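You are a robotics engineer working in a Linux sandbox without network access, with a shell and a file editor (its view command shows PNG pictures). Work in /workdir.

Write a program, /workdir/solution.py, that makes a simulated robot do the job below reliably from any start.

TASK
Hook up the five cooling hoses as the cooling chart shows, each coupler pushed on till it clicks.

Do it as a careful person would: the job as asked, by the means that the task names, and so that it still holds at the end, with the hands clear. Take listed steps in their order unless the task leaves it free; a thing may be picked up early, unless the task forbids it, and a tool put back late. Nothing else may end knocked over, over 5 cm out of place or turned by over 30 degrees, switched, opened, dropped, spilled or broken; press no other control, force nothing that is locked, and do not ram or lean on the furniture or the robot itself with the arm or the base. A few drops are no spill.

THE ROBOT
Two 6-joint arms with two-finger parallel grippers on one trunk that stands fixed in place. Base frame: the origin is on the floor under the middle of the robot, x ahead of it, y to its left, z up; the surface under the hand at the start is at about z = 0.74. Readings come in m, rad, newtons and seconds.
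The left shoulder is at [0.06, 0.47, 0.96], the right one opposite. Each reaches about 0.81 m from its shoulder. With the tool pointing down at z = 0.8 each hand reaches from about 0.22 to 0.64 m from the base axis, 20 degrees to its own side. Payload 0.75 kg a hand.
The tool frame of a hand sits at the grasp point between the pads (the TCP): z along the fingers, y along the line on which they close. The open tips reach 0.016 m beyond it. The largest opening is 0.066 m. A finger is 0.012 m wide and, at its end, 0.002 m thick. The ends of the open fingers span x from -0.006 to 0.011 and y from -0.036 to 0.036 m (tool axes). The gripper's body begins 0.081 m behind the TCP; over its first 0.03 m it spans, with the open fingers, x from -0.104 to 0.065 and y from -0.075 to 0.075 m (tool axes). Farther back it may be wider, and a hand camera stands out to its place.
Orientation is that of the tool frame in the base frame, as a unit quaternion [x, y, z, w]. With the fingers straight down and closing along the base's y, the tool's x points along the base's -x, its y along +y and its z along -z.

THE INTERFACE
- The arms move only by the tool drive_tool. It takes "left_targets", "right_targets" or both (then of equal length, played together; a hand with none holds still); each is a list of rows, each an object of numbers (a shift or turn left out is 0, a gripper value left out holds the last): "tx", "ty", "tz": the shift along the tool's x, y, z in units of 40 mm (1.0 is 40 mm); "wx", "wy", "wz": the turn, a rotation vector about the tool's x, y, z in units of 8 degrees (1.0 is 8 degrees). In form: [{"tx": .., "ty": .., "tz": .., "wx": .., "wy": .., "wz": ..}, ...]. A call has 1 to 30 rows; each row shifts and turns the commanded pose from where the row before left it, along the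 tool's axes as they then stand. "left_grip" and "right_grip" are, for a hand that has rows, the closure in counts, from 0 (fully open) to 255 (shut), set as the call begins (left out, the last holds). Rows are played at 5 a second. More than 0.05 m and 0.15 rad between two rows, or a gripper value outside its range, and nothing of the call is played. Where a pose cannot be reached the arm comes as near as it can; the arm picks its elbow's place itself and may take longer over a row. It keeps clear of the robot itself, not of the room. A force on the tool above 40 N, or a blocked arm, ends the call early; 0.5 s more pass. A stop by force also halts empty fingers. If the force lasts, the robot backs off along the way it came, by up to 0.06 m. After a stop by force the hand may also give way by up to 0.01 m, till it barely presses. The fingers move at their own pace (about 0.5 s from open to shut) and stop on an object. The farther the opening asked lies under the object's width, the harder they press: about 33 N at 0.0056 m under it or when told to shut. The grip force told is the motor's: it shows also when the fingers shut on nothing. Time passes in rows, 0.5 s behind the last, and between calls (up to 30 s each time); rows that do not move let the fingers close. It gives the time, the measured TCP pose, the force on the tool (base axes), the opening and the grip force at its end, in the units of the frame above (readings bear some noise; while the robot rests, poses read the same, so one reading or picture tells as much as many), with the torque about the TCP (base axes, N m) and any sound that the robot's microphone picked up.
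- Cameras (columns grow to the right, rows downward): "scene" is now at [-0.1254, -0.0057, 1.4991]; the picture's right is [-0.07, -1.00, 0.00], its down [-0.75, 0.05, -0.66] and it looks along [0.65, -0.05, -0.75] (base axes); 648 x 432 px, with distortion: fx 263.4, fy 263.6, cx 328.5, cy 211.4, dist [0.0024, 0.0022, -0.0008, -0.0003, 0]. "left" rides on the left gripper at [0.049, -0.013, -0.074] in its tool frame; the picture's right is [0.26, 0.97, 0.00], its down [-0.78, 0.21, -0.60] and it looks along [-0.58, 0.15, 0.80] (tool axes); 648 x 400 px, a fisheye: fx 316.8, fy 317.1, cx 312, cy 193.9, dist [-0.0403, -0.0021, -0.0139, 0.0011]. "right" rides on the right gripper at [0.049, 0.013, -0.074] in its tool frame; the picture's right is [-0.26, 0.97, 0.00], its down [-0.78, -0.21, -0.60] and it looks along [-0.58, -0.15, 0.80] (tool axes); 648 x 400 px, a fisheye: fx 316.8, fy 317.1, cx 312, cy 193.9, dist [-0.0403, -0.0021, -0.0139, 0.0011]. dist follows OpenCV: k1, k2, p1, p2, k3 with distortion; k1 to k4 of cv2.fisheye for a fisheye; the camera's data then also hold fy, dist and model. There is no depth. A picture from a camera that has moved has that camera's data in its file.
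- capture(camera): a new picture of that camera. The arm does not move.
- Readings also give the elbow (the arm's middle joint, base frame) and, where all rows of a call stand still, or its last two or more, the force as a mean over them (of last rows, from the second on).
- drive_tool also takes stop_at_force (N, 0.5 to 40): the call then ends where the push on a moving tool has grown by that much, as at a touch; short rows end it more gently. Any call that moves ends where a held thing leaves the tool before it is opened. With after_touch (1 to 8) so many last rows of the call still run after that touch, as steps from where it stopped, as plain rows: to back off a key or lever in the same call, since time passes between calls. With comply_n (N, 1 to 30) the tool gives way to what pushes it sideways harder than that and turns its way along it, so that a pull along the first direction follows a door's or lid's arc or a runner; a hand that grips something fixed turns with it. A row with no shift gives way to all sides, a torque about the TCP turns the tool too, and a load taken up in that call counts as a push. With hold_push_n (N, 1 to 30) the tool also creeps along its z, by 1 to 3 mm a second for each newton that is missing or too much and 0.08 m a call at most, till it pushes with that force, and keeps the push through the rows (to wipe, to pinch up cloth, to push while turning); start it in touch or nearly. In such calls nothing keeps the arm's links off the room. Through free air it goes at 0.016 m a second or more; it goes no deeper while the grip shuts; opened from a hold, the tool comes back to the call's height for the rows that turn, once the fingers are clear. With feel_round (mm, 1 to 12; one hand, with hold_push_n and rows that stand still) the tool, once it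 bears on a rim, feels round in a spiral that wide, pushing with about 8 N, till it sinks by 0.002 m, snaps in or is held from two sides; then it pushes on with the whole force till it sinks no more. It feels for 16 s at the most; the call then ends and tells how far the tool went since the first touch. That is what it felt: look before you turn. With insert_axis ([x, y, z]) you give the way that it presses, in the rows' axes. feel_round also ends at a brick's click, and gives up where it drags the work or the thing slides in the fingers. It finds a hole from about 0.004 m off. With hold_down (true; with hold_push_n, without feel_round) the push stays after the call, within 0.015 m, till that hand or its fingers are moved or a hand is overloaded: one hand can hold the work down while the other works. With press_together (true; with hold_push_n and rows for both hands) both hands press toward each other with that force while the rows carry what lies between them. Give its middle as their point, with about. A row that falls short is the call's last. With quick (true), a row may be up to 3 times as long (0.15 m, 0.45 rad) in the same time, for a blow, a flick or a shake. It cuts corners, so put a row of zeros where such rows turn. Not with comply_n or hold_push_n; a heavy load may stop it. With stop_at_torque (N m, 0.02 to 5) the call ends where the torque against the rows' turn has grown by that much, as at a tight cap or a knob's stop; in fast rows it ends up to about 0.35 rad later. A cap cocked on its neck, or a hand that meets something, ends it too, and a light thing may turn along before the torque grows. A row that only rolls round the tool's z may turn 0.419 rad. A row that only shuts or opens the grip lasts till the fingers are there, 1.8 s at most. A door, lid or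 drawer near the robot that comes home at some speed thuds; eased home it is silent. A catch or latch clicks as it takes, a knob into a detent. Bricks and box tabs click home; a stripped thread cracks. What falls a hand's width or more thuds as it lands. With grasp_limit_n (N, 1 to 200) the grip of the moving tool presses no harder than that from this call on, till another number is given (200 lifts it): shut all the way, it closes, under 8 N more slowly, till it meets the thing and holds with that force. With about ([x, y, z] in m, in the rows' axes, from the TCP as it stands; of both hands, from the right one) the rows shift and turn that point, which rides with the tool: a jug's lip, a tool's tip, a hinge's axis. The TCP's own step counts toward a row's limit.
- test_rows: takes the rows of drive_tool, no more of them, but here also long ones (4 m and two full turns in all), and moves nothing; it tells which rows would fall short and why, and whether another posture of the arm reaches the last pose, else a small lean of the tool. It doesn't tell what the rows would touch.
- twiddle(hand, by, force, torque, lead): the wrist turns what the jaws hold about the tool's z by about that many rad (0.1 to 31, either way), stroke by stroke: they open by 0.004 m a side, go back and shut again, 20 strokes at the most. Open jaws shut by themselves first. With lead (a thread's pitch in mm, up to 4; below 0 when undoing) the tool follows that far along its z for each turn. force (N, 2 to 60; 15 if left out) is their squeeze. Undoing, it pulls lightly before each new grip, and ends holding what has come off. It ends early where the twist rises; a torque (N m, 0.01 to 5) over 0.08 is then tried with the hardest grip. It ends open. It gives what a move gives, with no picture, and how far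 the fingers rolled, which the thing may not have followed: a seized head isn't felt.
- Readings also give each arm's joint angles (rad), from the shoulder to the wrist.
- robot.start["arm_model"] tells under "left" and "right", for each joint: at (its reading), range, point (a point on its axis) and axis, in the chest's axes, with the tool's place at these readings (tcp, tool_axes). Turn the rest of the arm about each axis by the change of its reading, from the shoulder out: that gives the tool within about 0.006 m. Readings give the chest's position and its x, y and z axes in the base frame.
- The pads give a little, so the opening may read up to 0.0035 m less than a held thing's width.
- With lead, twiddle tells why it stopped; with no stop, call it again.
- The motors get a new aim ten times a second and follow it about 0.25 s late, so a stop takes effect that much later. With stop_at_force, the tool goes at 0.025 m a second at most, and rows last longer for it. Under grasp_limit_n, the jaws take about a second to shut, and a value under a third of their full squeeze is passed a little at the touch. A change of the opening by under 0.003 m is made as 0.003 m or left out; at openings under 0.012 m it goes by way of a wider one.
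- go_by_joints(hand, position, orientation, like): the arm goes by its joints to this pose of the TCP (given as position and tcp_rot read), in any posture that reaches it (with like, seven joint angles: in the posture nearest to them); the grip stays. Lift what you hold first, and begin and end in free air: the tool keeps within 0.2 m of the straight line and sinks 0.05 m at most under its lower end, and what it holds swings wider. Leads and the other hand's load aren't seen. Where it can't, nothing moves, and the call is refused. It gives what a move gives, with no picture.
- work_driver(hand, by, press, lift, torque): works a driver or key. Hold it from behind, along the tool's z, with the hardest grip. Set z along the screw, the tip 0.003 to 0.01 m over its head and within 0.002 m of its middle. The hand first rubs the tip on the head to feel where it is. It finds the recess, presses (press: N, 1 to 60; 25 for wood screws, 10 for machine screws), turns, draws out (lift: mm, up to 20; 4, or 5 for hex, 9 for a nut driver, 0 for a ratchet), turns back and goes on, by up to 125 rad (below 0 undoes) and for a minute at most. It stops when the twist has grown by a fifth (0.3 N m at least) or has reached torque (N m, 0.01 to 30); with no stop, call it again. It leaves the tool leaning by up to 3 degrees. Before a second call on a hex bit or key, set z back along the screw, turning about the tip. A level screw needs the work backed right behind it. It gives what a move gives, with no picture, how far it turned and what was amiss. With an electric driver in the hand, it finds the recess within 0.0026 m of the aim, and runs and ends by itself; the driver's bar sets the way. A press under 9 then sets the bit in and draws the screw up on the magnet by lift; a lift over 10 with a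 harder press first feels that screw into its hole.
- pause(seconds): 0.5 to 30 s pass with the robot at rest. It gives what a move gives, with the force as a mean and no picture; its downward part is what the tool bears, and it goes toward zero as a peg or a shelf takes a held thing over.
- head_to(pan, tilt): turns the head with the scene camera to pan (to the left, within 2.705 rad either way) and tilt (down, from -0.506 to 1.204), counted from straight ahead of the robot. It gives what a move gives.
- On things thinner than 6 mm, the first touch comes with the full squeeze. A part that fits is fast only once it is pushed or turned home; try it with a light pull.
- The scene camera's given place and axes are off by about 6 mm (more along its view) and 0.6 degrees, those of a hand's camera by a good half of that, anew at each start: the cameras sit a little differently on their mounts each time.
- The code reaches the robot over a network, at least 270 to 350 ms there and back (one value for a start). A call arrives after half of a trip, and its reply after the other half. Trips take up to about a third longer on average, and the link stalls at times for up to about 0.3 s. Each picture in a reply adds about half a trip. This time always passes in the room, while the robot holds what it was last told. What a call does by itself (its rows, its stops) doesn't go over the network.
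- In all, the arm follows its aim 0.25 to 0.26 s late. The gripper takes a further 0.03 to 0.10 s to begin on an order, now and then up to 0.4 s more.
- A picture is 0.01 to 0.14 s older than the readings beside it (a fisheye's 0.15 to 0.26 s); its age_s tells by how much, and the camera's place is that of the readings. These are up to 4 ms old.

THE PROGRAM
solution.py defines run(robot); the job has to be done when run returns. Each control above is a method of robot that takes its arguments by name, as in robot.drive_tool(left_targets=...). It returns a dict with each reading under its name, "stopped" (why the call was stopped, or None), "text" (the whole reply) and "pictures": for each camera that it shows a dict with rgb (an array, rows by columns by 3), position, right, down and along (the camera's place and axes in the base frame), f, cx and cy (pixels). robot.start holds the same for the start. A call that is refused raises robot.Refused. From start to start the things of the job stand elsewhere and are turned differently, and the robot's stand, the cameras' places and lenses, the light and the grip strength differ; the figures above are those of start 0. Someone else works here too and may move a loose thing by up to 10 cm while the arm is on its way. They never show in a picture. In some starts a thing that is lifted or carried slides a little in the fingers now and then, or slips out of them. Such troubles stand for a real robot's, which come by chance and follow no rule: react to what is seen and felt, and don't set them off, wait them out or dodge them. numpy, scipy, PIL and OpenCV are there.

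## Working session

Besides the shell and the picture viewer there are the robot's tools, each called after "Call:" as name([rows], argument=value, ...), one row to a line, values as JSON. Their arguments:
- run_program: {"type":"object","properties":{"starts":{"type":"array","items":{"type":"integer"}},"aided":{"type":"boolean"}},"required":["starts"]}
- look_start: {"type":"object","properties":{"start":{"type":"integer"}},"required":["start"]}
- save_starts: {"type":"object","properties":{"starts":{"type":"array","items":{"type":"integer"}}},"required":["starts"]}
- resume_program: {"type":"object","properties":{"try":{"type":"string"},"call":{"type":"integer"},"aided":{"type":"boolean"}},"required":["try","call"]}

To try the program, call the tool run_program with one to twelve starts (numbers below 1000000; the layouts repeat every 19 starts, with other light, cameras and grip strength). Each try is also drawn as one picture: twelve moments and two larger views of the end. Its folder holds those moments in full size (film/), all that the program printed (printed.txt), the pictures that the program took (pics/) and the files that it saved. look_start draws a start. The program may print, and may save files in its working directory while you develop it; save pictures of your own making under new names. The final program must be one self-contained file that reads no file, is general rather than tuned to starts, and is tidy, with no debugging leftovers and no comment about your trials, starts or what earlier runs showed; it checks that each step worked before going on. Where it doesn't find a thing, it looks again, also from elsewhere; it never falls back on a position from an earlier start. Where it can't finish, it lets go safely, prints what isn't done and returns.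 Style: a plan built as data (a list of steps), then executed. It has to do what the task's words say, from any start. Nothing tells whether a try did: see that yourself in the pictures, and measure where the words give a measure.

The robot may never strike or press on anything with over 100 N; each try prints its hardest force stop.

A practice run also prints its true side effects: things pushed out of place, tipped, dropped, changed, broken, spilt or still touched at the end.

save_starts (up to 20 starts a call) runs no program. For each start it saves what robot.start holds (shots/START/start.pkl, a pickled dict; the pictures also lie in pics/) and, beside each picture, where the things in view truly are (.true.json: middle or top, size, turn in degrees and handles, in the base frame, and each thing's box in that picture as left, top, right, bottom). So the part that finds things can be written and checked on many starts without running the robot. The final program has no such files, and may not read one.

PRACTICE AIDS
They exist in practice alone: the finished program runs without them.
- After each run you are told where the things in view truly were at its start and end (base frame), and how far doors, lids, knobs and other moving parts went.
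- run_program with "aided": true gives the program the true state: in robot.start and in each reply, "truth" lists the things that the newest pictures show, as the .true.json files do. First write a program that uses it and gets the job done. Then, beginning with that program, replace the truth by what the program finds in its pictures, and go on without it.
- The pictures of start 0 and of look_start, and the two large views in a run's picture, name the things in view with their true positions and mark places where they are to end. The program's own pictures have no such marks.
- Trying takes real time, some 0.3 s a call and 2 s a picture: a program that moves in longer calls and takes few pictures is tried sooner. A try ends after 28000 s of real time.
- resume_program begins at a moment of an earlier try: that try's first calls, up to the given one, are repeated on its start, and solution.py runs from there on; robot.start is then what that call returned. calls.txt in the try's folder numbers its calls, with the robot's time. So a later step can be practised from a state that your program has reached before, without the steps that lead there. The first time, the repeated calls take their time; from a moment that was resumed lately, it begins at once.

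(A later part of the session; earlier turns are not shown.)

```bash
cd /workdir && cat src/f_scene.py src/g_hand.py
```

```text
# -------------------------------------------------------------- the whole scene

def find_rig(view):
    """The rig in a scene view, from its blue and its red block; None if they aren't there."""
    table = TableMap(view, (0.35, -0.6), (0.8, 0.6), TABLE + PORT_HEIGHT)
    blue, red = (cv2.blur(table.maps[..., k], (45, 25)) for k in (BLUE, RED))
    half = round(0.25 / CELL)
    blue, red = (cv2.dilate(m, np.ones((15, 1))) * 0.7 + m * 0.3 for m in (blue, red))
    both = blue[:, 2 * half:] * red[:, :-2 * half]
    if both.max() < 0.1:
        return None
    i, j = np.argwhere(both > 0.9 * both.max()).mean(0)
    place = np.r_[table.low + np.array([i, j + half]) * CELL - [0.02, 0], TABLE]
    rig, eye = Rig(place, 0.0), view.camera

    def camera_of(x):
        return Rig(place + [*x[:2], 0], x[2]).seen_by(eye.at(eye.place + Z * x[3], eye.axes))

    best = max((fit(view, camera_of, lambda e: rig.outline(e, 0.003), [d, 0, yaw, 0], np.zeros(4),
                    known(0.03, 0.03, 0.1, 0.01), (8, 6, 4, 3, 2, 2))
                for d in (-0.015, 0, 0.015) for yaw in (-0.06, 0, 0.06)), key=Fit.share)
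    return Rig(place + [*best.x[:2], 0], best.x[2]) if best.share() > 0.25 else None


def align_scene(view, rig):
    """The scene camera as it has to sit in its given frame to show the rig as the view does."""
    eye = view.camera

    def corrected(x):
        return eye.at(eye.place + x[:3], turn(x[3:]) @ eye.axes)

    best = fit(view, lambda x: rig.seen_by(corrected(x)), lambda e: rig.outline(e, 0.003), np.zeros(6),
               np.zeros(6), known(0.01, 0.01, 0.01, 0.008, 0.008, 0.008), (6, 4, 3, 2, 2))
    return corrected(best.x).within(eye.place, eye.axes)


def pairings(items, singles=False):
    """All ways to split items into pairs; a single is paired with None."""
    if not items:
        yield []
        return
    for other in [None] * singles + items[1:]:
        for rest in pairings([i for i in items[1:] if i != other], singles):
            yield [(items[0], other)] + rest


def read_chart(view, rig):
    """The chart's hoses as (colour, left port, right port); None if it can't be read.

    The chart leans behind the mould. It shows the ports in their true order and spacing between a blue
    and a red box, and each hose as a U below them.
    """
    ys, zs = np.meshgrid(np.arange(0.45, -0.45, -CELL), np.arange(0.36, -0.02, -CELL))
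    pixels = view.camera.pixel(rig.point(np.stack([0.25 + 0.4 * zs, ys, zs], -1)))
    rgb = sample(view.rgb, pixels)
    centres = []
    for colour in (BLUE, RED):
        ink = cv2.morphologyEx(sample(view.channels[..., colour], pixels), cv2.MORPH_CLOSE, np.ones((15, 15)))
        ink = cv2.blur(cv2.morphologyEx(ink, cv2.MORPH_OPEN, np.ones((13, 13))), (5, 5)) * (zs > 0.08)
        if ink.max() < 0.2:
            return None
        _, _, stats, middles = cv2.connectedComponentsWithStats(np.uint8(ink > 0.5 * ink.max()))
        centres.append(middles[1 + stats[1:, cv2.CC_STAT_AREA].argmax()])
    across = (centres[1] - centres[0]) / 10
    light = blur(rgb.min(2), 0.8)
    ink = 1 - light / np.maximum(cv2.morphologyEx(light, cv2.MORPH_CLOSE, np.ones((9, 9))), 0.01)
    t = np.linspace(0.1, np.pi - 0.1, 40)
    u, v = np.sign(np.cos(t)) * np.abs(np.cos(t)) ** 0.85, np.sin(t) ** 0.85
    readings = []
    for shear, grow in itertools.product((-0.1, -0.05, 0, 0.05, 0.1), (-0.015, 0, 0.015)):
        down, arcs = np.array([shear, 1]) * np.linalg.norm(across), {}
        for a, b in itertools.combinations(PORTS, 2):
            depth = 1.3 + np.arange(0.6, 4.2, 0.06)[:, None] * v
            side = -10 * (PORTS[a] + PORTS[b] + (PORTS[a] - PORTS[b]) * u) * (1 + grow * depth)
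            curves = np.mean(centres, 0) + side[..., None] * across + depth[..., None] * down
            inked = np.sort(sample(ink, curves), axis=1)[:, :20].mean(1)
            arcs[a, b] = inked.max(), curves[inked.argmax()]
        readings += [([arcs[pair] for pair in pairs], pairs) for pairs in pairings(list(PORTS))]
    arcs, pairs = max(readings, key=lambda reading: sum(inked for inked, _ in reading[0]))
    if min(inked for inked, _ in arcs) < 0.1:
        return None
    paper = np.percentile(sample(rgb, arcs[0][1][None] + 0.4 * down)[0], 80, axis=0)
    hoses = []
    for (_, curve), (a, b) in zip(arcs, pairs):
        r, g, bl = np.median(1 - sample(rgb, curve[None])[0] / paper, axis=0)
        hoses.append((BLUE if bl < 0.77 * r else RED if r < 0.65 * bl else BLACK, a, b))
    return hoses


@dataclass(eq=False)
class Hose:
    colour: int
    ends: list          # each a loose Coupler, the name of the port that it is on, or None if it isn't seen
    path: np.ndarray    # from the first end to the second
    doubt: float = 0.0  # near 0 if no other way of pairing the ends comes into question

    @property
    def ports(self):
        return [end for end in self.ends if isinstance(end, str)]

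    @property
    def loose(self):
        return [end for end in self.ends if isinstance(end, Coupler)]

    def path_from(self, end):
        return self.path if end is self.ends[0] else self.path[::-1]

    def opens(self, end):
        """1 if the hose's bend lies to the left of this end as it points ahead, else -1."""
        return -1 if wrap(np.diff(heading(np.diff(self.path_from(end), axis=0)))).sum() > 0 else 1

    def end(self, side):
        """The loose end from which the hose bends to this side, if there is one, else another."""
        return max(self.loose, key=lambda coupler: side * self.opens(coupler))

    def points(self):
        """Points that cover the hose and its loose couplers."""
        return np.vstack([self.path] + [c.place + box([-0.014, -0.004, 0.006, 0.016], [-0.005, 0.005], [0])
                                        @ frame(c.yaw).T for c in self.loose])

    def without(self, end):
        """What is left of the hose without one loose end and the stretch next to it."""
        return Hose(self.colour, [c for c in self.loose if c is not end], self.path_from(end)[10:])


def in_space(path, camera, plugged):
    """A path on the map as points in space. A hose droops from each end that is plugged in."""
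    run = np.linspace(0, HOSE_LENGTH, len(path))
    from_port = np.minimum(run if plugged[0] else np.inf, run[::-1] if plugged[1] else np.full(len(run), np.inf))
    heights = 0.005 + (PORT_HEIGHT - 0.005) * np.cos(np.pi / 2 * np.minimum(from_port / 0.22, 1)) ** 2
    return camera.on_level(camera.pixel(np.c_[path, np.full(len(path), LYING)]), TABLE + heights[:, None])


def find_hoses(table, camera, rig, chart, sightings):
    """The chart's hoses on a map, each with its ends."""
    def tail(end):
        if isinstance(end, Coupler):
            return end.point(TAIL), end.yaw + np.pi
        a, b = camera.on_level(camera.pixel([rig.port(end, SEATED + TAIL - d) for d in (0, 0.01)]), LYING)
        return a, heading(b - a)

    def hose(colour, ends, path, doubt):
        return Hose(colour, ends, in_space(path, camera, [isinstance(end, str) for end in ends]), doubt)

    hoses, halves = [], []
    for colour, a, b in chart:
        if a in rig.taken and b in rig.taken:
            cost, path = table.trace(colour, *tail(a), [tail(b)])[0]
            hoses.append(hose(colour, [a, b], path, ramp(cost, 15, 25)))
            table.fade(colour, path)
        else:
            halves += [port for port in (a, b) if port in rig.taken]
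    loose = table.couplers([colour for colour, *ports in chart for port in ports if port not in rig.taken], sightings)
    for colour in COLOURS:
        ends = [port for port in halves if rig.taken[port] == colour] + [c for c in loose if c.colour == colour]
        tails = [tail(end) for end in ends]
        traces = [table.trace(colour, *start, tails) for start in tails]

        def link(i, j):
            if j is None:
                return traces[i][-1][0] + 6, traces[i][-1][1]
            there, back = traces[i][j], traces[j][i]
            return there if there[0] <= back[0] else (back[0], back[1][::-1])

        options = sorted((sum(link(*pair)[0] for pair in pairs), n, pairs)
                         for n, pairs in enumerate(pairings(list(range(len(ends))), True)))
        least, _, pairs = options[0]
        for i, j in pairs:
            rivals = [cost for cost, _, other in options
                      if any(b is not None and (a, b) != (i, j) and {a, b} & {i, j} for a, b in other)]
            doubt = np.exp((least - min(rivals, default=np.inf)) / 2)
            hoses.append(hose(colour, [ends[i], None if j is None else ends[j]], link(i, j)[1], doubt))
    return hoses


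def lies_under(table, hose, other):
    """How surely, from 0 to 1, a hose lies under another one."""
    apart = np.linalg.norm(hose.path[:, None, :2] - other.points()[:, :2], axis=-1).min(1)
    if apart.min() > 0.008:
        return 0.0
    if hose.colour == other.colour:
        return 0.3

    def hidden(a, b):
        points = np.linspace(a.path[:-1], a.path[1:], 4, endpoint=False).reshape(-1, 3)
        near = np.linalg.norm(points[:, None, :2] - b.points()[:, :2], axis=-1).min(1) < 0.007
        own, theirs = (table.at(table.maps[..., h.colour], points[near]) for h in (a, b))
        return np.maximum(theirs - own, 0).sum() + 0.2

    under, over = hidden(hose, other), hidden(other, hose)
    return under / (under + over)


# --------------------------------------------------------------------- hands

OPEN, AJAR, NARROW, SLIT, PINCH, SHUT = 0, 120, 148, 170, 236, 255      # openings of 66, 35, 28, 22, 5 and 0 mm
PADS = np.array([0.0045, 0, 0.011])     # where the pads take hold, in the tool frame
GRIP_AT = -0.0195                       # on the ferrule, so that the fingers can push on the hexagon's back
LASTING = 9.0                           # N; the hardest push that is kept up from one call to the next
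WAIST_TORQUE = 8.8                      # N m; the arm counts as blocked a little over this
# How far the readings' error (m, rad) changes from one posture to another, and on a short way.
FAR_DRIFT, NEAR_DRIFT = np.array([0.003, 0.0025, 0.002, 0.014, 0.016, 0.014]), np.repeat([0.0015, 0.007], 3)


class Trouble(Exception):
    """A step did not work."""


class Grasp:
    """A coupler in the fingers. Its pose is given in the tool's frame with the tool's pitch taken out."""

    def __init__(self, coupler, pitch):
        self.pitch = pitch
        place = leaning(pitch) @ PADS - frame(0, coupler.rise)[:, 0] * GRIP_AT
        self.coupler = Coupler(coupler.colour, place, 0.0, rise=coupler.rise)

    def tool(self, place, axes):
        """The tool pose that gives the coupler this place and these axes."""
        level = axes @ frame(self.coupler.yaw, self.coupler.rise).T
        return place - level @ self.coupler.place, level @ leaning(self.pitch)

    def load(self, place, axes):
        """The coupler's place and axes at a tool pose."""
        level = axes @ leaning(self.pitch).T
        return place + level @ self.coupler.place, level @ self.coupler.axes


class Hand:
    """An arm with its gripper and camera.

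    Poses are (place, axes) as the tool truly stands among the things; shift and twist lead from the
    readings to these. The soft joints are commanded past their goals by their sag and friction.
    """

    def __init__(self, robot, side):
        self.robot, self.side, self.arm = robot, side, Arm(robot.start, side)
        self.shift, self.twist = np.zeros(3), np.eye(3)
        self.covariance = np.diag(np.repeat([0.013, 0.05], 3) ** 2)     # of shift and twist
        self.way = np.zeros(6)          # the way that each joint went last
        self.trim = np.zeros(3)         # added to goals, against what the model of the joints leaves out
        self.closure, self.sounds, self.parked, self.grasp = 0, "", False, None
        self.read(robot.start)
        self.aim, self.goal = self.reading, self.q
        self.mount = Camera(robot.start["pictures"][side]).within(*self.reading)

    def read(self, reply):
        self.q = np.array(reply[self.side + "_joint angles"])[JOINTS] * self.arm.mirror
        self.reading, self.gap = self.arm.pose(self.q), reply[self.side + "_finger_gap"]
        self.sounds += str(reply.get("heard") or "")

    @property
    def pose(self):
        return self.reading[0] + self.shift, self.twist @ self.reading[1]

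    @property
    def load(self):
        return self.grasp.load(*self.pose)

    def as_read(self, pose):
        return pose[0] - self.shift, self.twist.T @ pose[1]

    def angles(self, pose):
        return self.arm.angles(*self.as_read((pose[0] + self.trim, pose[1])))

    def strain(self, poses):
        return self.arm.strain([self.as_read(pose) for pose in poses])

    def drive(self, commands):
        """Plays commanded joint angles as rows. Tells whether they ran to their end."""
        poses = [self.aim]
        for q in commands:
            poses += between(poses[-1], self.arm.pose(q), 0.045, 0.14)
        rows = [dict(zip(("tx", "ty", "tz", "wx", "wy", "wz"),
                         map(float, [*a[1].T @ (b[0] - a[0]) / 0.04, *turn_of(a[1].T @ b[1]) / np.radians(8)])))
                for a, b in zip(poses, poses[1:])]
        self.aim, self.parked = poses[-1], False
        for first in range(0, len(rows), 30):
            reply = self.robot.drive_tool(**{f"{self.side}_targets": rows[first:first + 30],
                                             f"{self.side}_grip": self.closure})
            self.read(reply)
            if reply["stopped"]:
                self.aim, self.goal = self.slack(), self.q
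                return False
        return True

    def slack(self):
        """The commanded pose at which the arm would stay where it is."""
        return self.arm.pose(self.q - self.arm.play(self.q)[0])

    def command(self, q):
        """The command that takes the joints on to these angles."""
        moved = np.abs(q - self.goal) > 0.001
        self.way, self.goal = np.where(moved, np.sign(q - self.goal), self.way), np.where(moved, q, self.goal)
        sag, friction = self.arm.play(q)
        return q - sag + self.way * friction

    def route(self, poses, step):
        """Joint angles that lead through the poses: the tool goes straight while its joints turn evenly."""
        goals, here, q = [], self.arm.pose(self.goal)[0], self.goal
        for pose in poses:
            there, goal = pose[0] + self.trim - self.shift, self.angles(pose)
            count = int(max(np.linalg.norm(there - here) / step, np.abs(goal - q).max() / (5 * step))) + 1
            goals += [self.arm.angles(here + (there - here) * t, self.arm.pose(q + (goal - q) * t)[1])
                      for t in np.arange(1, count + 1) / count]
            here, q = there, goal
        return goals

    def move(self, *poses, step=0.025, learn=0.0):
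        """Goes through the poses; the trim takes up the share learn of the miss at the last one."""
        ran = self.drive([self.command(q) for q in self.route(poses, step)])
        miss = poses[-1][0] - self.pose[0]
        if self.grasp and not (ran and self.holds()):
            raise Trouble("the coupler slipped or caught on something")
        if not ran or np.linalg.norm(miss) > 0.035:
            raise Trouble(f"the {self.side} hand was held up")
        self.trim = np.clip(self.trim + learn * miss, -0.015, 0.015)

    def sink(self, pose):
        """Goes slowly down to a pose. Tells whether it got there without landing on something."""
        self.move(pose, step=0.005)
        return self.pose[0][2] < pose[0][2] + 0.003

    def press(self, pose, force):
        """Holds the tool at a pose and bears on the held coupler with a force. Tells whether no overload ended that.

        What the waist can't give of it comes from a push along the arm, whose side part the nipple takes.
        A hard push is eased before the call ends, since an overload between two calls would go unreported.
        """
        q, (place, _) = self.angles(pose), self.load
        jacobian = self.arm.jacobian(q)
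        lever = self.twist.T @ (place + 0.015 * self.load[1][:, 0] - self.pose[0])

        def torques(f):
            return jacobian.T @ np.r_[self.twist.T @ f, np.cross(lever, self.twist.T @ f)]

        def bearing(f):
            waist = torques(f)[0]
            beyond = waist - np.clip(waist, -WAIST_TORQUE, WAIST_TORQUE)
            return q - sag + self.way * friction + torques(f - Y * beyond / torques(Y)[0]) / STIFFNESS

        sag, friction = self.arm.play(q)
        self.way, self.goal = np.sign(np.linalg.solve(jacobian, np.r_[force, 0, 0, 0])), q
        commands = list(np.linspace(self.arm.angles(*self.aim), bearing(force), 4)[1:])
        if np.linalg.norm(force) > LASTING + 0.5:
            commands += [bearing(force)] * 4 + list(np.linspace(bearing(force), bearing(LASTING * unit(force)), 4))
        return self.drive(commands)

    def grip(self, closure):
        self.closure = closure
        self.drive([self.arm.angles(*self.aim)] * 2)

    def holds(self):
        """Whether the shut fingers stand on a ferrule and on nothing else."""
        return 0.0095 < self.gap < 0.012

    def jump(self, place, axes):
        """Goes through free air to a pose as read."""
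        q = self.arm.angles(place, axes)
        try:
            self.read(self.robot.go_by_joints(hand=self.side, position=place.tolist(),
                                              orientation=Rotation.from_matrix(axes).as_quat().tolist(),
                                              like=np.insert(q * self.arm.mirror, 2, 0.0).tolist()))
            self.aim = place, axes
        except self.robot.Refused:
            self.drive(np.linspace(self.q, q, 15)[1:])
        self.goal, self.trim, self.parked = self.q, np.zeros(3), False

    def park(self):
        """Rises and goes where it is out of the way of the other hand and of the scene camera."""
        if self.parked:
            return
        place, axes = self.reading
        if place[2] < TABLE + 0.14:
            raised = self.arm.angles(np.r_[place[:2], TABLE + 0.18], axes)
            self.drive(np.linspace(self.q, np.r_[raised[:3], self.q[3:]], 6)[1:])
        self.jump(np.array([0.3, 0.5 * SIDES[self.side], TABLE + 0.31]), leaning(0))
        self.parked = True

    def look(self):
        view = View(self.robot.capture(camera=self.side)["pictures"][self.side])
        view.hide(self.mount, finger_parts(self.gap) + palm_parts(self.gap))
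        view.camera = view.camera.at(self.mount.place, self.mount.axes).carried(*self.pose)
        return view

    def find_mount(self):
        """Finds where the camera truly sits, looking at the fingers against the table."""
        for side, height in ((0.42, 0.16), (0.47, 0.12), (0.3, 0.2)):
            self.jump(np.array([0.45, side * SIDES[self.side], TABLE + height]), leaning(0.17))
            self.grip(AJAR)
            view = View(self.robot.capture(camera=self.side)["pictures"][self.side])
            mount, share = mount_of(view, self.mount, self.gap)
            if share > 0.6:
                self.mount = mount
                return
        raise Trouble(f"the {self.side} camera doesn't show its fingers")

    def sight(self, view, rig, drift):
        """Corrects the pose by a view of the rig. Tells whether the rig was recognised."""
        self.covariance = self.covariance + np.diag(drift ** 2)
        found = fit_hand(view, rig, self.pose[0], self.covariance)
        if found.share() < 0.45:
            return False
        self.shift, self.twist = self.shift + found.x[:3], turn(found.x[3:]) @ self.twist
        self.covariance = np.linalg.inv(found.information)
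        view.camera = view.camera.at(self.mount.place, self.mount.axes).carried(*self.pose)
        return True

    def see_held(self, view):
        """Finds how the coupler sits in the fingers and hides it in the view. Tells whether it was found."""
        eye, held = view.camera, self.grasp.coupler
        view.camera = eye.within(*self.pose).carried(np.zeros(3), leaning(self.grasp.pitch))
        found = fit_coupler(view, held, (0.003, 0.0006, 0.003, 0.02, 0.12), starts=((0, 0), (0, -0.15), (0, 0.15)))
        if found.score > 0.45:
            self.grasp.coupler = found
        if hose_colour(view, self.grasp.coupler) != held.colour:
            raise Trouble("the hose in the hand has another colour")
        view.camera = eye
        place, axes = self.load
        view.hide(eye, [(place + corners @ axes.T, None) for corners, _ in coupler_parts(None)])
        return found.score > 0.45
```

```bash
cd /workdir && cat src/h_moves.py
```

```text
# ------------------------------------------------------------- choosing moves

PITCHES = np.radians([20, 25, 15, 30, 10, 40, 0])    # at the first, the fingers bear flat on the hexagon
ROLLS = np.radians([0, 10, 20, 30])
TOUCH = NIPPLE_TIP - MOUTH      # where a coupler's middle is when its mouth reaches the nipple
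CARRY = TABLE + 0.08            # a coupler at this height passes over those that are plugged in
DETOUR = 4.0                    # the cost of taking hold once more
SPARES = (-0.51, -0.45, -0.39, -0.29, -0.19, -0.12, -0.06, 0, 0.06, 0.12, 0.19, 0.29, 0.39, 0.45, 0.51)
TABLE_SIDE, STAND_FRONT, STAND_TOP = 0.64, 0.18, 0.84
GRIPPER = np.vstack([box([0, 0.01], [-0.015, 0, 0.015], [0.016]), box([-0.014, 0.016], [-0.028, 0, 0.028], [-0.02]),
                     box([-0.028, 0.029], [-0.04, 0, 0.04], [-0.05]),
                     box([0.03, 0.072], [-0.04, 0.04], [-0.09, -0.056]),
                     box([-0.104, -0.02, 0.065], [-0.075, 0, 0.075], [-0.081])])


def grasp_poses(coupler, pitch, roll=0.0):
    """The tool poses for a far look, a near look and the grasp."""
    level = frame(coupler.yaw, 0, roll)
    axes = level @ leaning(pitch)
    place = coupler.point(GRIP_AT) - axes @ PADS
    return [(place + level @ offset, axes) for offset in ([-0.03, 0, 0.06], [-0.01, 0, 0.028], [0, 0, 0])]


@dataclass
class Hold:
    """A spot by which a lying coupler is shifted, given from its middle along its own axes, and how high to lift it."""
    offset: np.ndarray
    yaw: float
    lift: float

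    def on(self, coupler):
        """A stand-in whose grasp poses take the coupler by this hold."""
        place = np.r_[coupler.place[:2], min(coupler.place[2], LYING)] + frame(coupler.yaw) @ self.offset
        return Coupler(coupler.colour, place - GRIP_AT * frame(coupler.yaw + self.yaw)[:, 0], coupler.yaw + self.yaw)


def holds(coupler, path):
    """Ways to shift a coupler, as (cost, hold, shift): on by its front, or back by its hose along a path."""
    def toward(angle):
        return frame(coupler.yaw + angle)[:, 0]

    for angle in np.radians([0, 35, -35, 70, -70, 110, -110]):
        yield 0.3 * abs(angle), Hold(0.01 * X, 0.0, 0.015), 0.035 * toward(angle)
    path = (path - coupler.place) @ frame(coupler.yaw)
    for k, angle in itertools.product(range(3, min(len(path), 8), 2), np.radians([0, 25, -25])):
        hold = Hold(np.r_[path[k, :2], -0.0025], heading(path[k - 2] - path[k + 2]), 0.005)
        yield 0.7 + 0.1 * k + abs(angle), hold, -0.055 * toward(angle)


def failed_at(failures, coupler):
    """The hands and pitches that have failed to take a coupler from this one's place."""
    return [(hand, pitch) for hand, place, pitch in failures
            if not isinstance(place, str) and np.linalg.norm(place[:2] - coupler.place[:2]) < 0.015]


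def failed_on(failures, port):
    """The hands that have failed to get a coupler onto a port, once for each time."""
    return [hand for hand, place, _ in failures if isinstance(place, str) and place == port]


def port_places(rig, port):
    """A coupler's places for a far look, for a near look and on the nipple."""
    far = np.r_[rig.port(port, TOUCH - 0.045)[:2], CARRY]
    return far, rig.port(port, TOUCH - 0.02) - 0.007 * Z, rig.port(port, SEATED)


def port_roll(hand, grasp, rig, port):
    """The least strain of plugging in at a port, and the roll about the nipple that gives it."""
    return min((hand.strain([grasp.tool(place, rig.axes @ frame(0, 0, roll)) for place in port_places(rig, port)])
                + 3 * roll ** 2, roll) for roll in -SIDES[hand.side] * ROLLS)


def hanging(hand, grasp, spot):
    """The least strain, and the held coupler's place and axes, to hang the hose's other end just over a spot."""
    yaw, options = 0.8 * heading(spot - hand.arm.shoulder), []
    for rise in np.radians([55, 68, 40]) - grasp.pitch + grasp.coupler.rise:
        place = np.r_[spot[:2], TABLE + 0.39 + 0.052 * rise] + frame(yaw)[:, 0] * (0.098 - 0.045 * rise)
        poses = [grasp.tool(place + up * Z, frame(yaw, rise)) for up in (0.07, -0.05)]
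        unease = abs(hand.arm.stretch(*poses[0]) - 0.85)
        options.append((unease, hand.strain(poses) + 0.1 * len(options), place, frame(yaw, rise)))
    return min(options, key=lambda option: (option[1], option[0]))[1:]


def bow(colour, a, b, reach):
    """A hose that leaves two couplers straight and bends round between them."""
    t = np.linspace(0, 1, 50)[:, None]
    path = ((1 - t) ** 3 * a.point(TAIL) + 3 * t * (1 - t) ** 2 * a.point(-reach)
            + 3 * t * t * (1 - t) * b.point(-reach) + t ** 3 * b.point(TAIL))
    path[:, 2] = TABLE + 0.005 + (path[:, 2] - TABLE - 0.005) * np.abs(2 * t[:, 0] - 1)
    return Hose(colour, [a, b], path)


def hanging_end(put, side, width=0.105):
    """How the far end of a hose comes to lie when it is let down so far to one side of the end that is put down."""
    return Coupler(put.colour, put.place + frame(put.yaw) @ [-0.04, side * width, 0], put.yaw + side * 3 * width)


def span(entry):
    return PORTS[entry[1]] - PORTS[entry[2]]


def cramping(entry, other):
    """From 0 to 1, how little room the hose of another entry leaves between this entry's ports."""
    inside = [PORTS[port] for port in other[1:] if PORTS[entry[2]] < PORTS[port] < PORTS[entry[1]]]
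    return ramp(np.diff(sorted(inside + [PORTS[port] for port in entry[1:]])).max(), 0.2, 0.1) if inside else 0.0


def touching(hose, other):
    return ramp(np.linalg.norm(hose.points()[:, None, :2] - other.points()[:, :2], axis=-1).min(), 0.04, 0.01)


def crowding(coupler, points, slack=0.0):
    """How much things are in the fingers' way at a coupler; slack is how far off it may yet come to lie."""
    x, y, _ = ((points - coupler.point(GRIP_AT)) @ frame(coupler.yaw)).T
    height, front = points[:, 2] - TABLE, 0.045 if slack else 0.014
    room = np.max([np.abs(y) - 0.016 - 0.35 * height, x - front, -x - 0.014 - 0.8 * height], axis=0).min(initial=1)
    return 6 * ramp(room - 0.0045, 0.008 + slack, -0.008) ** 2


def crossed(coupler, points, stretch, margin):
    """Whether one of these points is, seen from above, within a margin of a stretch of a coupler's axis."""
    x, y, _ = ((points - coupler.place) @ frame(coupler.yaw)).T
    return np.any(np.hypot(x - np.clip(x, *stretch), y) < margin)


def covered(coupler, points):
    """Whether a coupler lies on the table with one of these points hanging over its ferrule."""
    aloft = points[points[:, 2] > TABLE + 0.012]
    return coupler.place[2] < LYING + 0.009 and crossed(coupler, aloft, (-0.03, -0.008), 0.009)


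def least_costs(options, ends, carry, hinder, conflict):
    """For each way that the hoses can lie, the least cost of moving them all to ends, one at a time.

    Hose i can lie at the places options[i]. Taking it by its end e from place p to place d costs carry[e, p, d],
    and for each other hose at a place q, hinder[e, p, q] and conflict[d, q] more.
    """
    grid = np.ix_(*options)
    costs, before = np.where(sum(~ends[at] for at in grid), np.inf, 0).astype(np.float32), None
    while not np.array_equal(costs, before):
        before = costs
        for i, at in enumerate(grid):
            others = grid[:i] + grid[i + 1:]
            then = costs + sum(conflict[at, other] for other in others)
            for e in (0, 1):
                ways = (carry[e, at, d] + then.take([k], i) for k, d in enumerate(options[i]))
                onward = functools.reduce(np.minimum, ways)
                costs = np.minimum(costs, onward + sum(hinder[e, at, other] for other in others))
    return costs


@dataclass
class Move:
    """What one hand does with one coupler, as a list of (step, arguments)."""
    cost: float = np.inf
    hand: Hand = None
    steps: tuple = ()


def cheapest(moves):
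    return min([Move(), *moves], key=lambda move: move.cost)


class Planner:
    """Chooses the next move for the hoses as they lie.

    A hose is lifted by one end till it hangs free, and let down in front of its ports with that end going onto
    the first one; then its other end is plugged in. Loose hoses that it would cover are first laid aside, and
    one that is out of the right hand's reach is laid where that hand gets at it.
    """

    def __init__(self, job, view):
        self.rig, self.chart, self.hands = job.rig, job.chart, job.hands
        self.failures, self.shifts, self.hemmed = job.failures, job.shifts, job.hemmed
        self.rig.hide_in(view)
        self.table = TableMap(view, (0.14, self.rig.place[1] - TABLE_SIDE), self.rig.place[:2] + [0.1, TABLE_SIDE])
        under_rig = self.rig.local(self.table.grid)
        self.table.maps[(under_rig[..., 0] > -0.008) & (np.abs(under_rig[..., 1]) < 0.31)] = 0
        self.hoses = find_hoses(self.table, view.camera, self.rig, self.chart, job.sightings)
        self.ways = list(itertools.product(self.hands, PITCHES))
        self.plugs = {(*way, port): self.plugging(*way, port) for way in self.ways for port in PORTS}

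    def lying(self, back, across, yaw=0.0):
        return Coupler(BRASS, self.rig.point([-back, across, LYING - TABLE]), self.rig.yaw + yaw)

    def resting(self, port, side, back, width):
        """How the free end of a hose that is on a port lies at ease, so far back and so far to one side."""
        return self.lying(back, PORTS[port] + side * width, side * (0.35 + 6 * (back - 0.11) + 2.5 * (width - 0.1)))

    def obstacles(self, hoses):
        seated = [self.rig.port(port, along) for port in self.rig.taken for along in (-0.05, -0.04, -0.03, -0.02)]
        return np.vstack([np.zeros((0, 3))] + [hose.points() for hose in hoses] + seated)

    def reach(self, hand, coupler, pitch):
        """The cost of having the fingers at a lying coupler; infinite if the gripper would meet rig or stand."""
        poses = grasp_poses(coupler, pitch)
        points = np.vstack([place + GRIPPER @ axes.T for place, axes in poses])
        x, y, z = self.rig.local(points).T
        on_rig = (np.abs(y) < 0.315) & (((x > -0.026) & (z > 0.03) & (z < 0.06)) | ((x > -0.006) & (z < 0.1)))
        on_stand = (points[:, 0] < STAND_FRONT + 0.015) & (points[:, 2] < STAND_TOP + 0.015)
        return np.inf if (on_rig | on_stand).any() else hand.strain(poses) + 2 * (pitch - PITCHES[0]) ** 2

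    def picking(self, hand, hose, coupler, pitch):
        """The cost of taking a coupler as it lies, leaving other hoses out of account."""
        failed = failed_at(self.failures, coupler)
        mistrust = len(failed) ** 2 + 2 * failed.count((hand, pitch))
        return self.reach(hand, coupler, pitch) + crowding(coupler, hose.without(coupler).points()) + mistrust

    def plugging(self, hand, pitch, port):
        lever, off_flat = abs(self.rig.port(port)[1] - hand.arm.shoulder[1]), abs(np.degrees(pitch - PITCHES[0]))
        if lever > 0.53 or off_flat > 11:
            return np.inf
        failed = failed_on(self.failures, port).count(hand)
        strain = port_roll(hand, Grasp(self.lying(0, 0), pitch), self.rig, port)[0]
        return strain + 9 * ramp(lever, 0.45, 0.52) ** 2 + 0.025 * off_flat ** 2 + 1.5 * failed

    def onward(self, spot, port):
        """The cost of taking a coupler from a spot where it is yet to be laid to a port."""
        return min((self.plugs[hand, pitch, port] + self.reach(hand, spot, pitch) for hand in self.hands
                    for pitch in PITCHES[:3] if self.plugs[hand, pitch, port] < np.inf), default=np.inf)

    def finish(self, hose, port):
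        """Takes the free end of a hose that is plugged in to its port, or to where another grasp can."""
        coupler, first = hose.loose[0], hose.ports[0]
        others = self.obstacles(other for other in self.hoses if other is not hose)
        picks = [(self.picking(hand, hose, coupler, pitch), hand, pitch) for hand, pitch in self.ways]
        moves = [Move(cost + self.plugs[hand, pitch, port], hand, (("pick", coupler, pitch, others), ("plug", port)))
                 for cost, hand, pitch in picks if hose.doubt < 0.2]
        detour = DETOUR * (1 + self.shifts.count(len(self.rig.taken)))
        if cheapest(moves).cost < detour:
            return cheapest(moves)
        for back, width in itertools.product((0.09, 0.12, 0.15), np.arange(0.09, 0.25, 0.025)):
            spot = self.resting(first, np.sign(PORTS[port] - PORTS[first]), back, width)
            if np.linalg.norm(spot.place - coupler.place) > 0.02:
                then = detour + crowding(spot, others, 0.008) + self.onward(spot, port) + 2 * abs(width - 0.12)
                moves += [Move(cost + then + self.reach(hand, spot, pitch), hand,
                               (("pick", coupler, pitch, others), ("put_down", spot)))
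                          for cost, hand, pitch in picks if cost + then < np.inf]
        return cheapest(moves)

    def taking(self, hose, side, fixed):
        """For each hand and pitch, the cost and steps of lifting a hose by the end from which it bends to this side."""
        coupler = hose.end(side)
        cost = crowding(coupler, fixed, self.slack(hose)) + 2 * DETOUR * (hose.opens(coupler) != side)
        return [(cost + self.picking(hand, hose, coupler, pitch), (("pick", coupler, pitch, fixed), ("lift", hose)))
                for hand, pitch in self.ways]

    def laying(self, hose, side, fixed):
        """Likewise, of making a lifted hose lie as this one does."""
        x, y, _ = self.rig.local(hose.end(side).place)
        put = self.lying(-x - 0.02, y + side * 0.007)
        free = hanging_end(put, side)
        cost = crowding(put, fixed, 0.008) + 4 * max(abs(y) - 0.45, 0)
        return [(cost + self.reach(hand, put, pitch) + hanging(hand, Grasp(put, pitch), free.place)[0],
                 (("let_down", free, np.r_[put.place[:2], CARRY]), ("put_down", put))) for hand, pitch in self.ways]

    def starting(self, entry, side, fixed):
        """Likewise, of letting a lifted hose down before an entry's ports and plugging the held end in."""
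        first, second = entry[1:][::-side]
        spots, options = [], []
        for back, width in itertools.product((0.07, 0.095), np.arange(0.08, min(span(entry) + 0.035, 0.21), 0.02)):
            likely, worse = (self.resting(first, side, back + 0.05 + d, 0.065 + 0.43 * width - d) for d in (0, 0.015))
            onward = np.mean([min(self.onward(spot, second), 3 * DETOUR) for spot in (likely, worse)])
            spots.append((crowding(likely, fixed, 0.02) + onward + 2 * abs(width - 0.12),
                          hanging_end(self.lying(back, PORTS[first]), side, width)))
        for hand, pitch in self.ways:
            plug = self.plugs[hand, pitch, first]
            cost, spot = min([(plug + cost + hanging(hand, Grasp(spot, pitch), spot.place)[0], spot)
                              for cost, spot in spots if plug < np.inf], key=lambda way: way[0], default=(np.inf, None))
            options.append((cost, (("let_down", spot, port_places(self.rig, first)[0]), ("plug", first))))
        return options

    def slack(self, hose):
        return 0.0 if hose in self.hoses else 0.015

    def spare(self, across):
        """A hose as it would lie if laid aside there."""
        back = np.clip(self.rig.place[0] - 0.41, 0.09, 0.145)
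        return bow(BRASS, *[self.lying(back, across + side * 0.052, side * 0.2) for side in (1, -1)], 0.25)

    def connected(self, entry):
        """The hose of a chart entry as it will hang."""
        ends = [Coupler(entry[0], self.rig.port(port, SEATED), self.rig.yaw) for port in entry[1:]]
        return bow(entry[0], *ends, 0.28 - 0.25 * span(entry))

    def buried(self, hose, other):
        """From 0 to 1, how surely a loose hose lies under another one if both are there."""
        if other in self.hoses:
            return lies_under(self.table, hose, other) if hose in self.hoses else 0.0
        return touching(hose, other) * (1.0 if hose in self.hoses else 0.5)

    def covering(self, entry, hose):
        """From 0 to 1, how far a hose reaches into the U that a chart entry's hose will form."""
        x, y, _ = self.rig.local(hose.points()).T
        half = span(entry) / 2
        bend = SEATED + TAIL - (HOSE_LENGTH - np.pi * half) / 2
        clear = np.hypot(np.maximum(bend - x, 0), y - PORTS[entry[2]] - half).min() - half
        return ramp(clear - 2 * self.slack(hose), 0.02, -0.015)

    def begin(self):
        """The first move of the cheapest way to hook up the hoses that are on no port yet."""
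        entries, loose = [entry for entry in self.chart if not set(entry[1:]) & set(self.rig.taken)], []
        for hose in sorted(self.hoses, key=lambda hose: -len(hose.loose)):
            wanted = sum(entry[0] == hose.colour for entry in entries)
            if not hose.ports and sum(other.colour == hose.colour for other in loose) < wanted:
                loose.append(hose)
        if not loose:
            return Move()
        fixed = self.obstacles(hose for hose in self.hoses if hose not in loose)
        spares = [self.spare(across) for across in SPARES]
        places = loose + spares + [self.connected(entry) for entry in entries]
        first_spare, first_end = len(loose), len(loose + spares)
        never = [(np.inf, ())] * len(self.ways)
        leave = [[self.taking(hose, side, fixed) for hose in loose + spares] + [never] * len(entries)
                 for side in (-1, 1)]
        arrive = [[never] * len(loose) + [self.laying(hose, side, fixed) for hose in spares]
                  + [self.starting(entry, side, fixed) for entry in entries] for side in (-1, 1)]
        leaving, arriving = (np.array([[[cost for cost, _ in ways] for ways in row] for row in table], np.float32)
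                             for table in (leave, arrive))
        carry = leaving[:, :, None] + arriving[:, None]
        carry[:, :, first_spare:first_end] += DETOUR + max(len(self.shifts) - 5, 0)

        hinder = np.array([[[crowding(hose.end(side), other.points(), self.slack(hose)) for other in places]
                            for hose in places] for side in (-1, 1)], np.float32)
        conflict = hinder.mean(0)
        for (p, hose), (q, other) in itertools.permutations(enumerate(loose + spares), 2):
            hinder[:, p, q] += 5 * self.buried(hose, other)
            conflict[p, q] += 1.5 * touching(hose, other)
        for p, entry in enumerate(entries, first_end):
            conflict[p] = ([3 * DETOUR * self.covering(entry, hose) for hose in loose + spares]
                           + [4.5 * cramping(entry, other) for other in entries])
        np.fill_diagonal(conflict, np.inf)

        options = [[i] + [p for p in range(first_spare, len(places)) if places[p].colour in (BRASS, hose.colour)]
                   for i, hose in enumerate(loose)]
        costs = least_costs(options, np.arange(len(places)) >= first_end, carry.min(-1), hinder, conflict)
        moves = []
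        for i, e in itertools.product(range(len(loose)), (0, 1)):
            others = np.delete(np.arange(len(loose)), i)
            for k, p in enumerate(options[i]):
                w, then = carry[e, i, p].argmin(), costs[tuple(k * (j == i) for j in range(len(loose)))]
                moves.append(Move(carry[e, i, p, w] + hinder[e, i, others].sum() + conflict[p, others].sum() + then,
                                  self.ways[w][0], leave[e][i][w][1] + arrive[e][p][w][1]))
        return cheapest(moves)

    def freeing(self, coupler):
        """Shifts a coupler whose ferrule is hemmed in to where the fingers get at it."""
        hoses, path, moves = list(self.hoses), np.zeros((0, 3)), []
        for i, hose in enumerate(self.hoses):
            for end in hose.loose:
                if np.linalg.norm(end.place[:2] - coupler.place[:2]) < 0.018:
                    hoses[i], path = hose.without(end), hose.path_from(end)
        others = self.obstacles(hoses)
        for cost, hold, by in holds(coupler, path):
            spot = replace(coupler, place=coupler.place + by)
            cost += crowding(hold.on(coupler), others) + crowding(spot, others, 0.008)
            moves += [Move(cost + sum(self.reach(hand, c, pitch) for c in (coupler, hold.on(coupler), hold.on(spot))),
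                           hand, (("shift", coupler, pitch, hold, by),)) for hand, pitch in self.ways]
        return cheapest(moves)

    def reseating(self, port, coupler):
        """Pushes home a coupler that stands short of its seat."""
        return cheapest(Move(self.plugs[hand, pitch, port], hand, (("press_home", port, coupler, pitch),))
                        for hand, pitch in self.ways)

    def next_move(self):
        """The best move toward the chart: a hemmed-in coupler comes first, then a hose that is on one port."""
        if self.hemmed and (move := self.freeing(self.hemmed)).hand:
            return move
        waiting = {port: other for _, a, b in self.chart for port, other in ((a, b), (b, a))
                   if port in self.rig.taken and other not in self.rig.taken}
        if not waiting:
            return self.begin()
        return cheapest(self.finish(hose, waiting[hose.ports[0]]) for hose in self.hoses if hose.ports and hose.loose)
```

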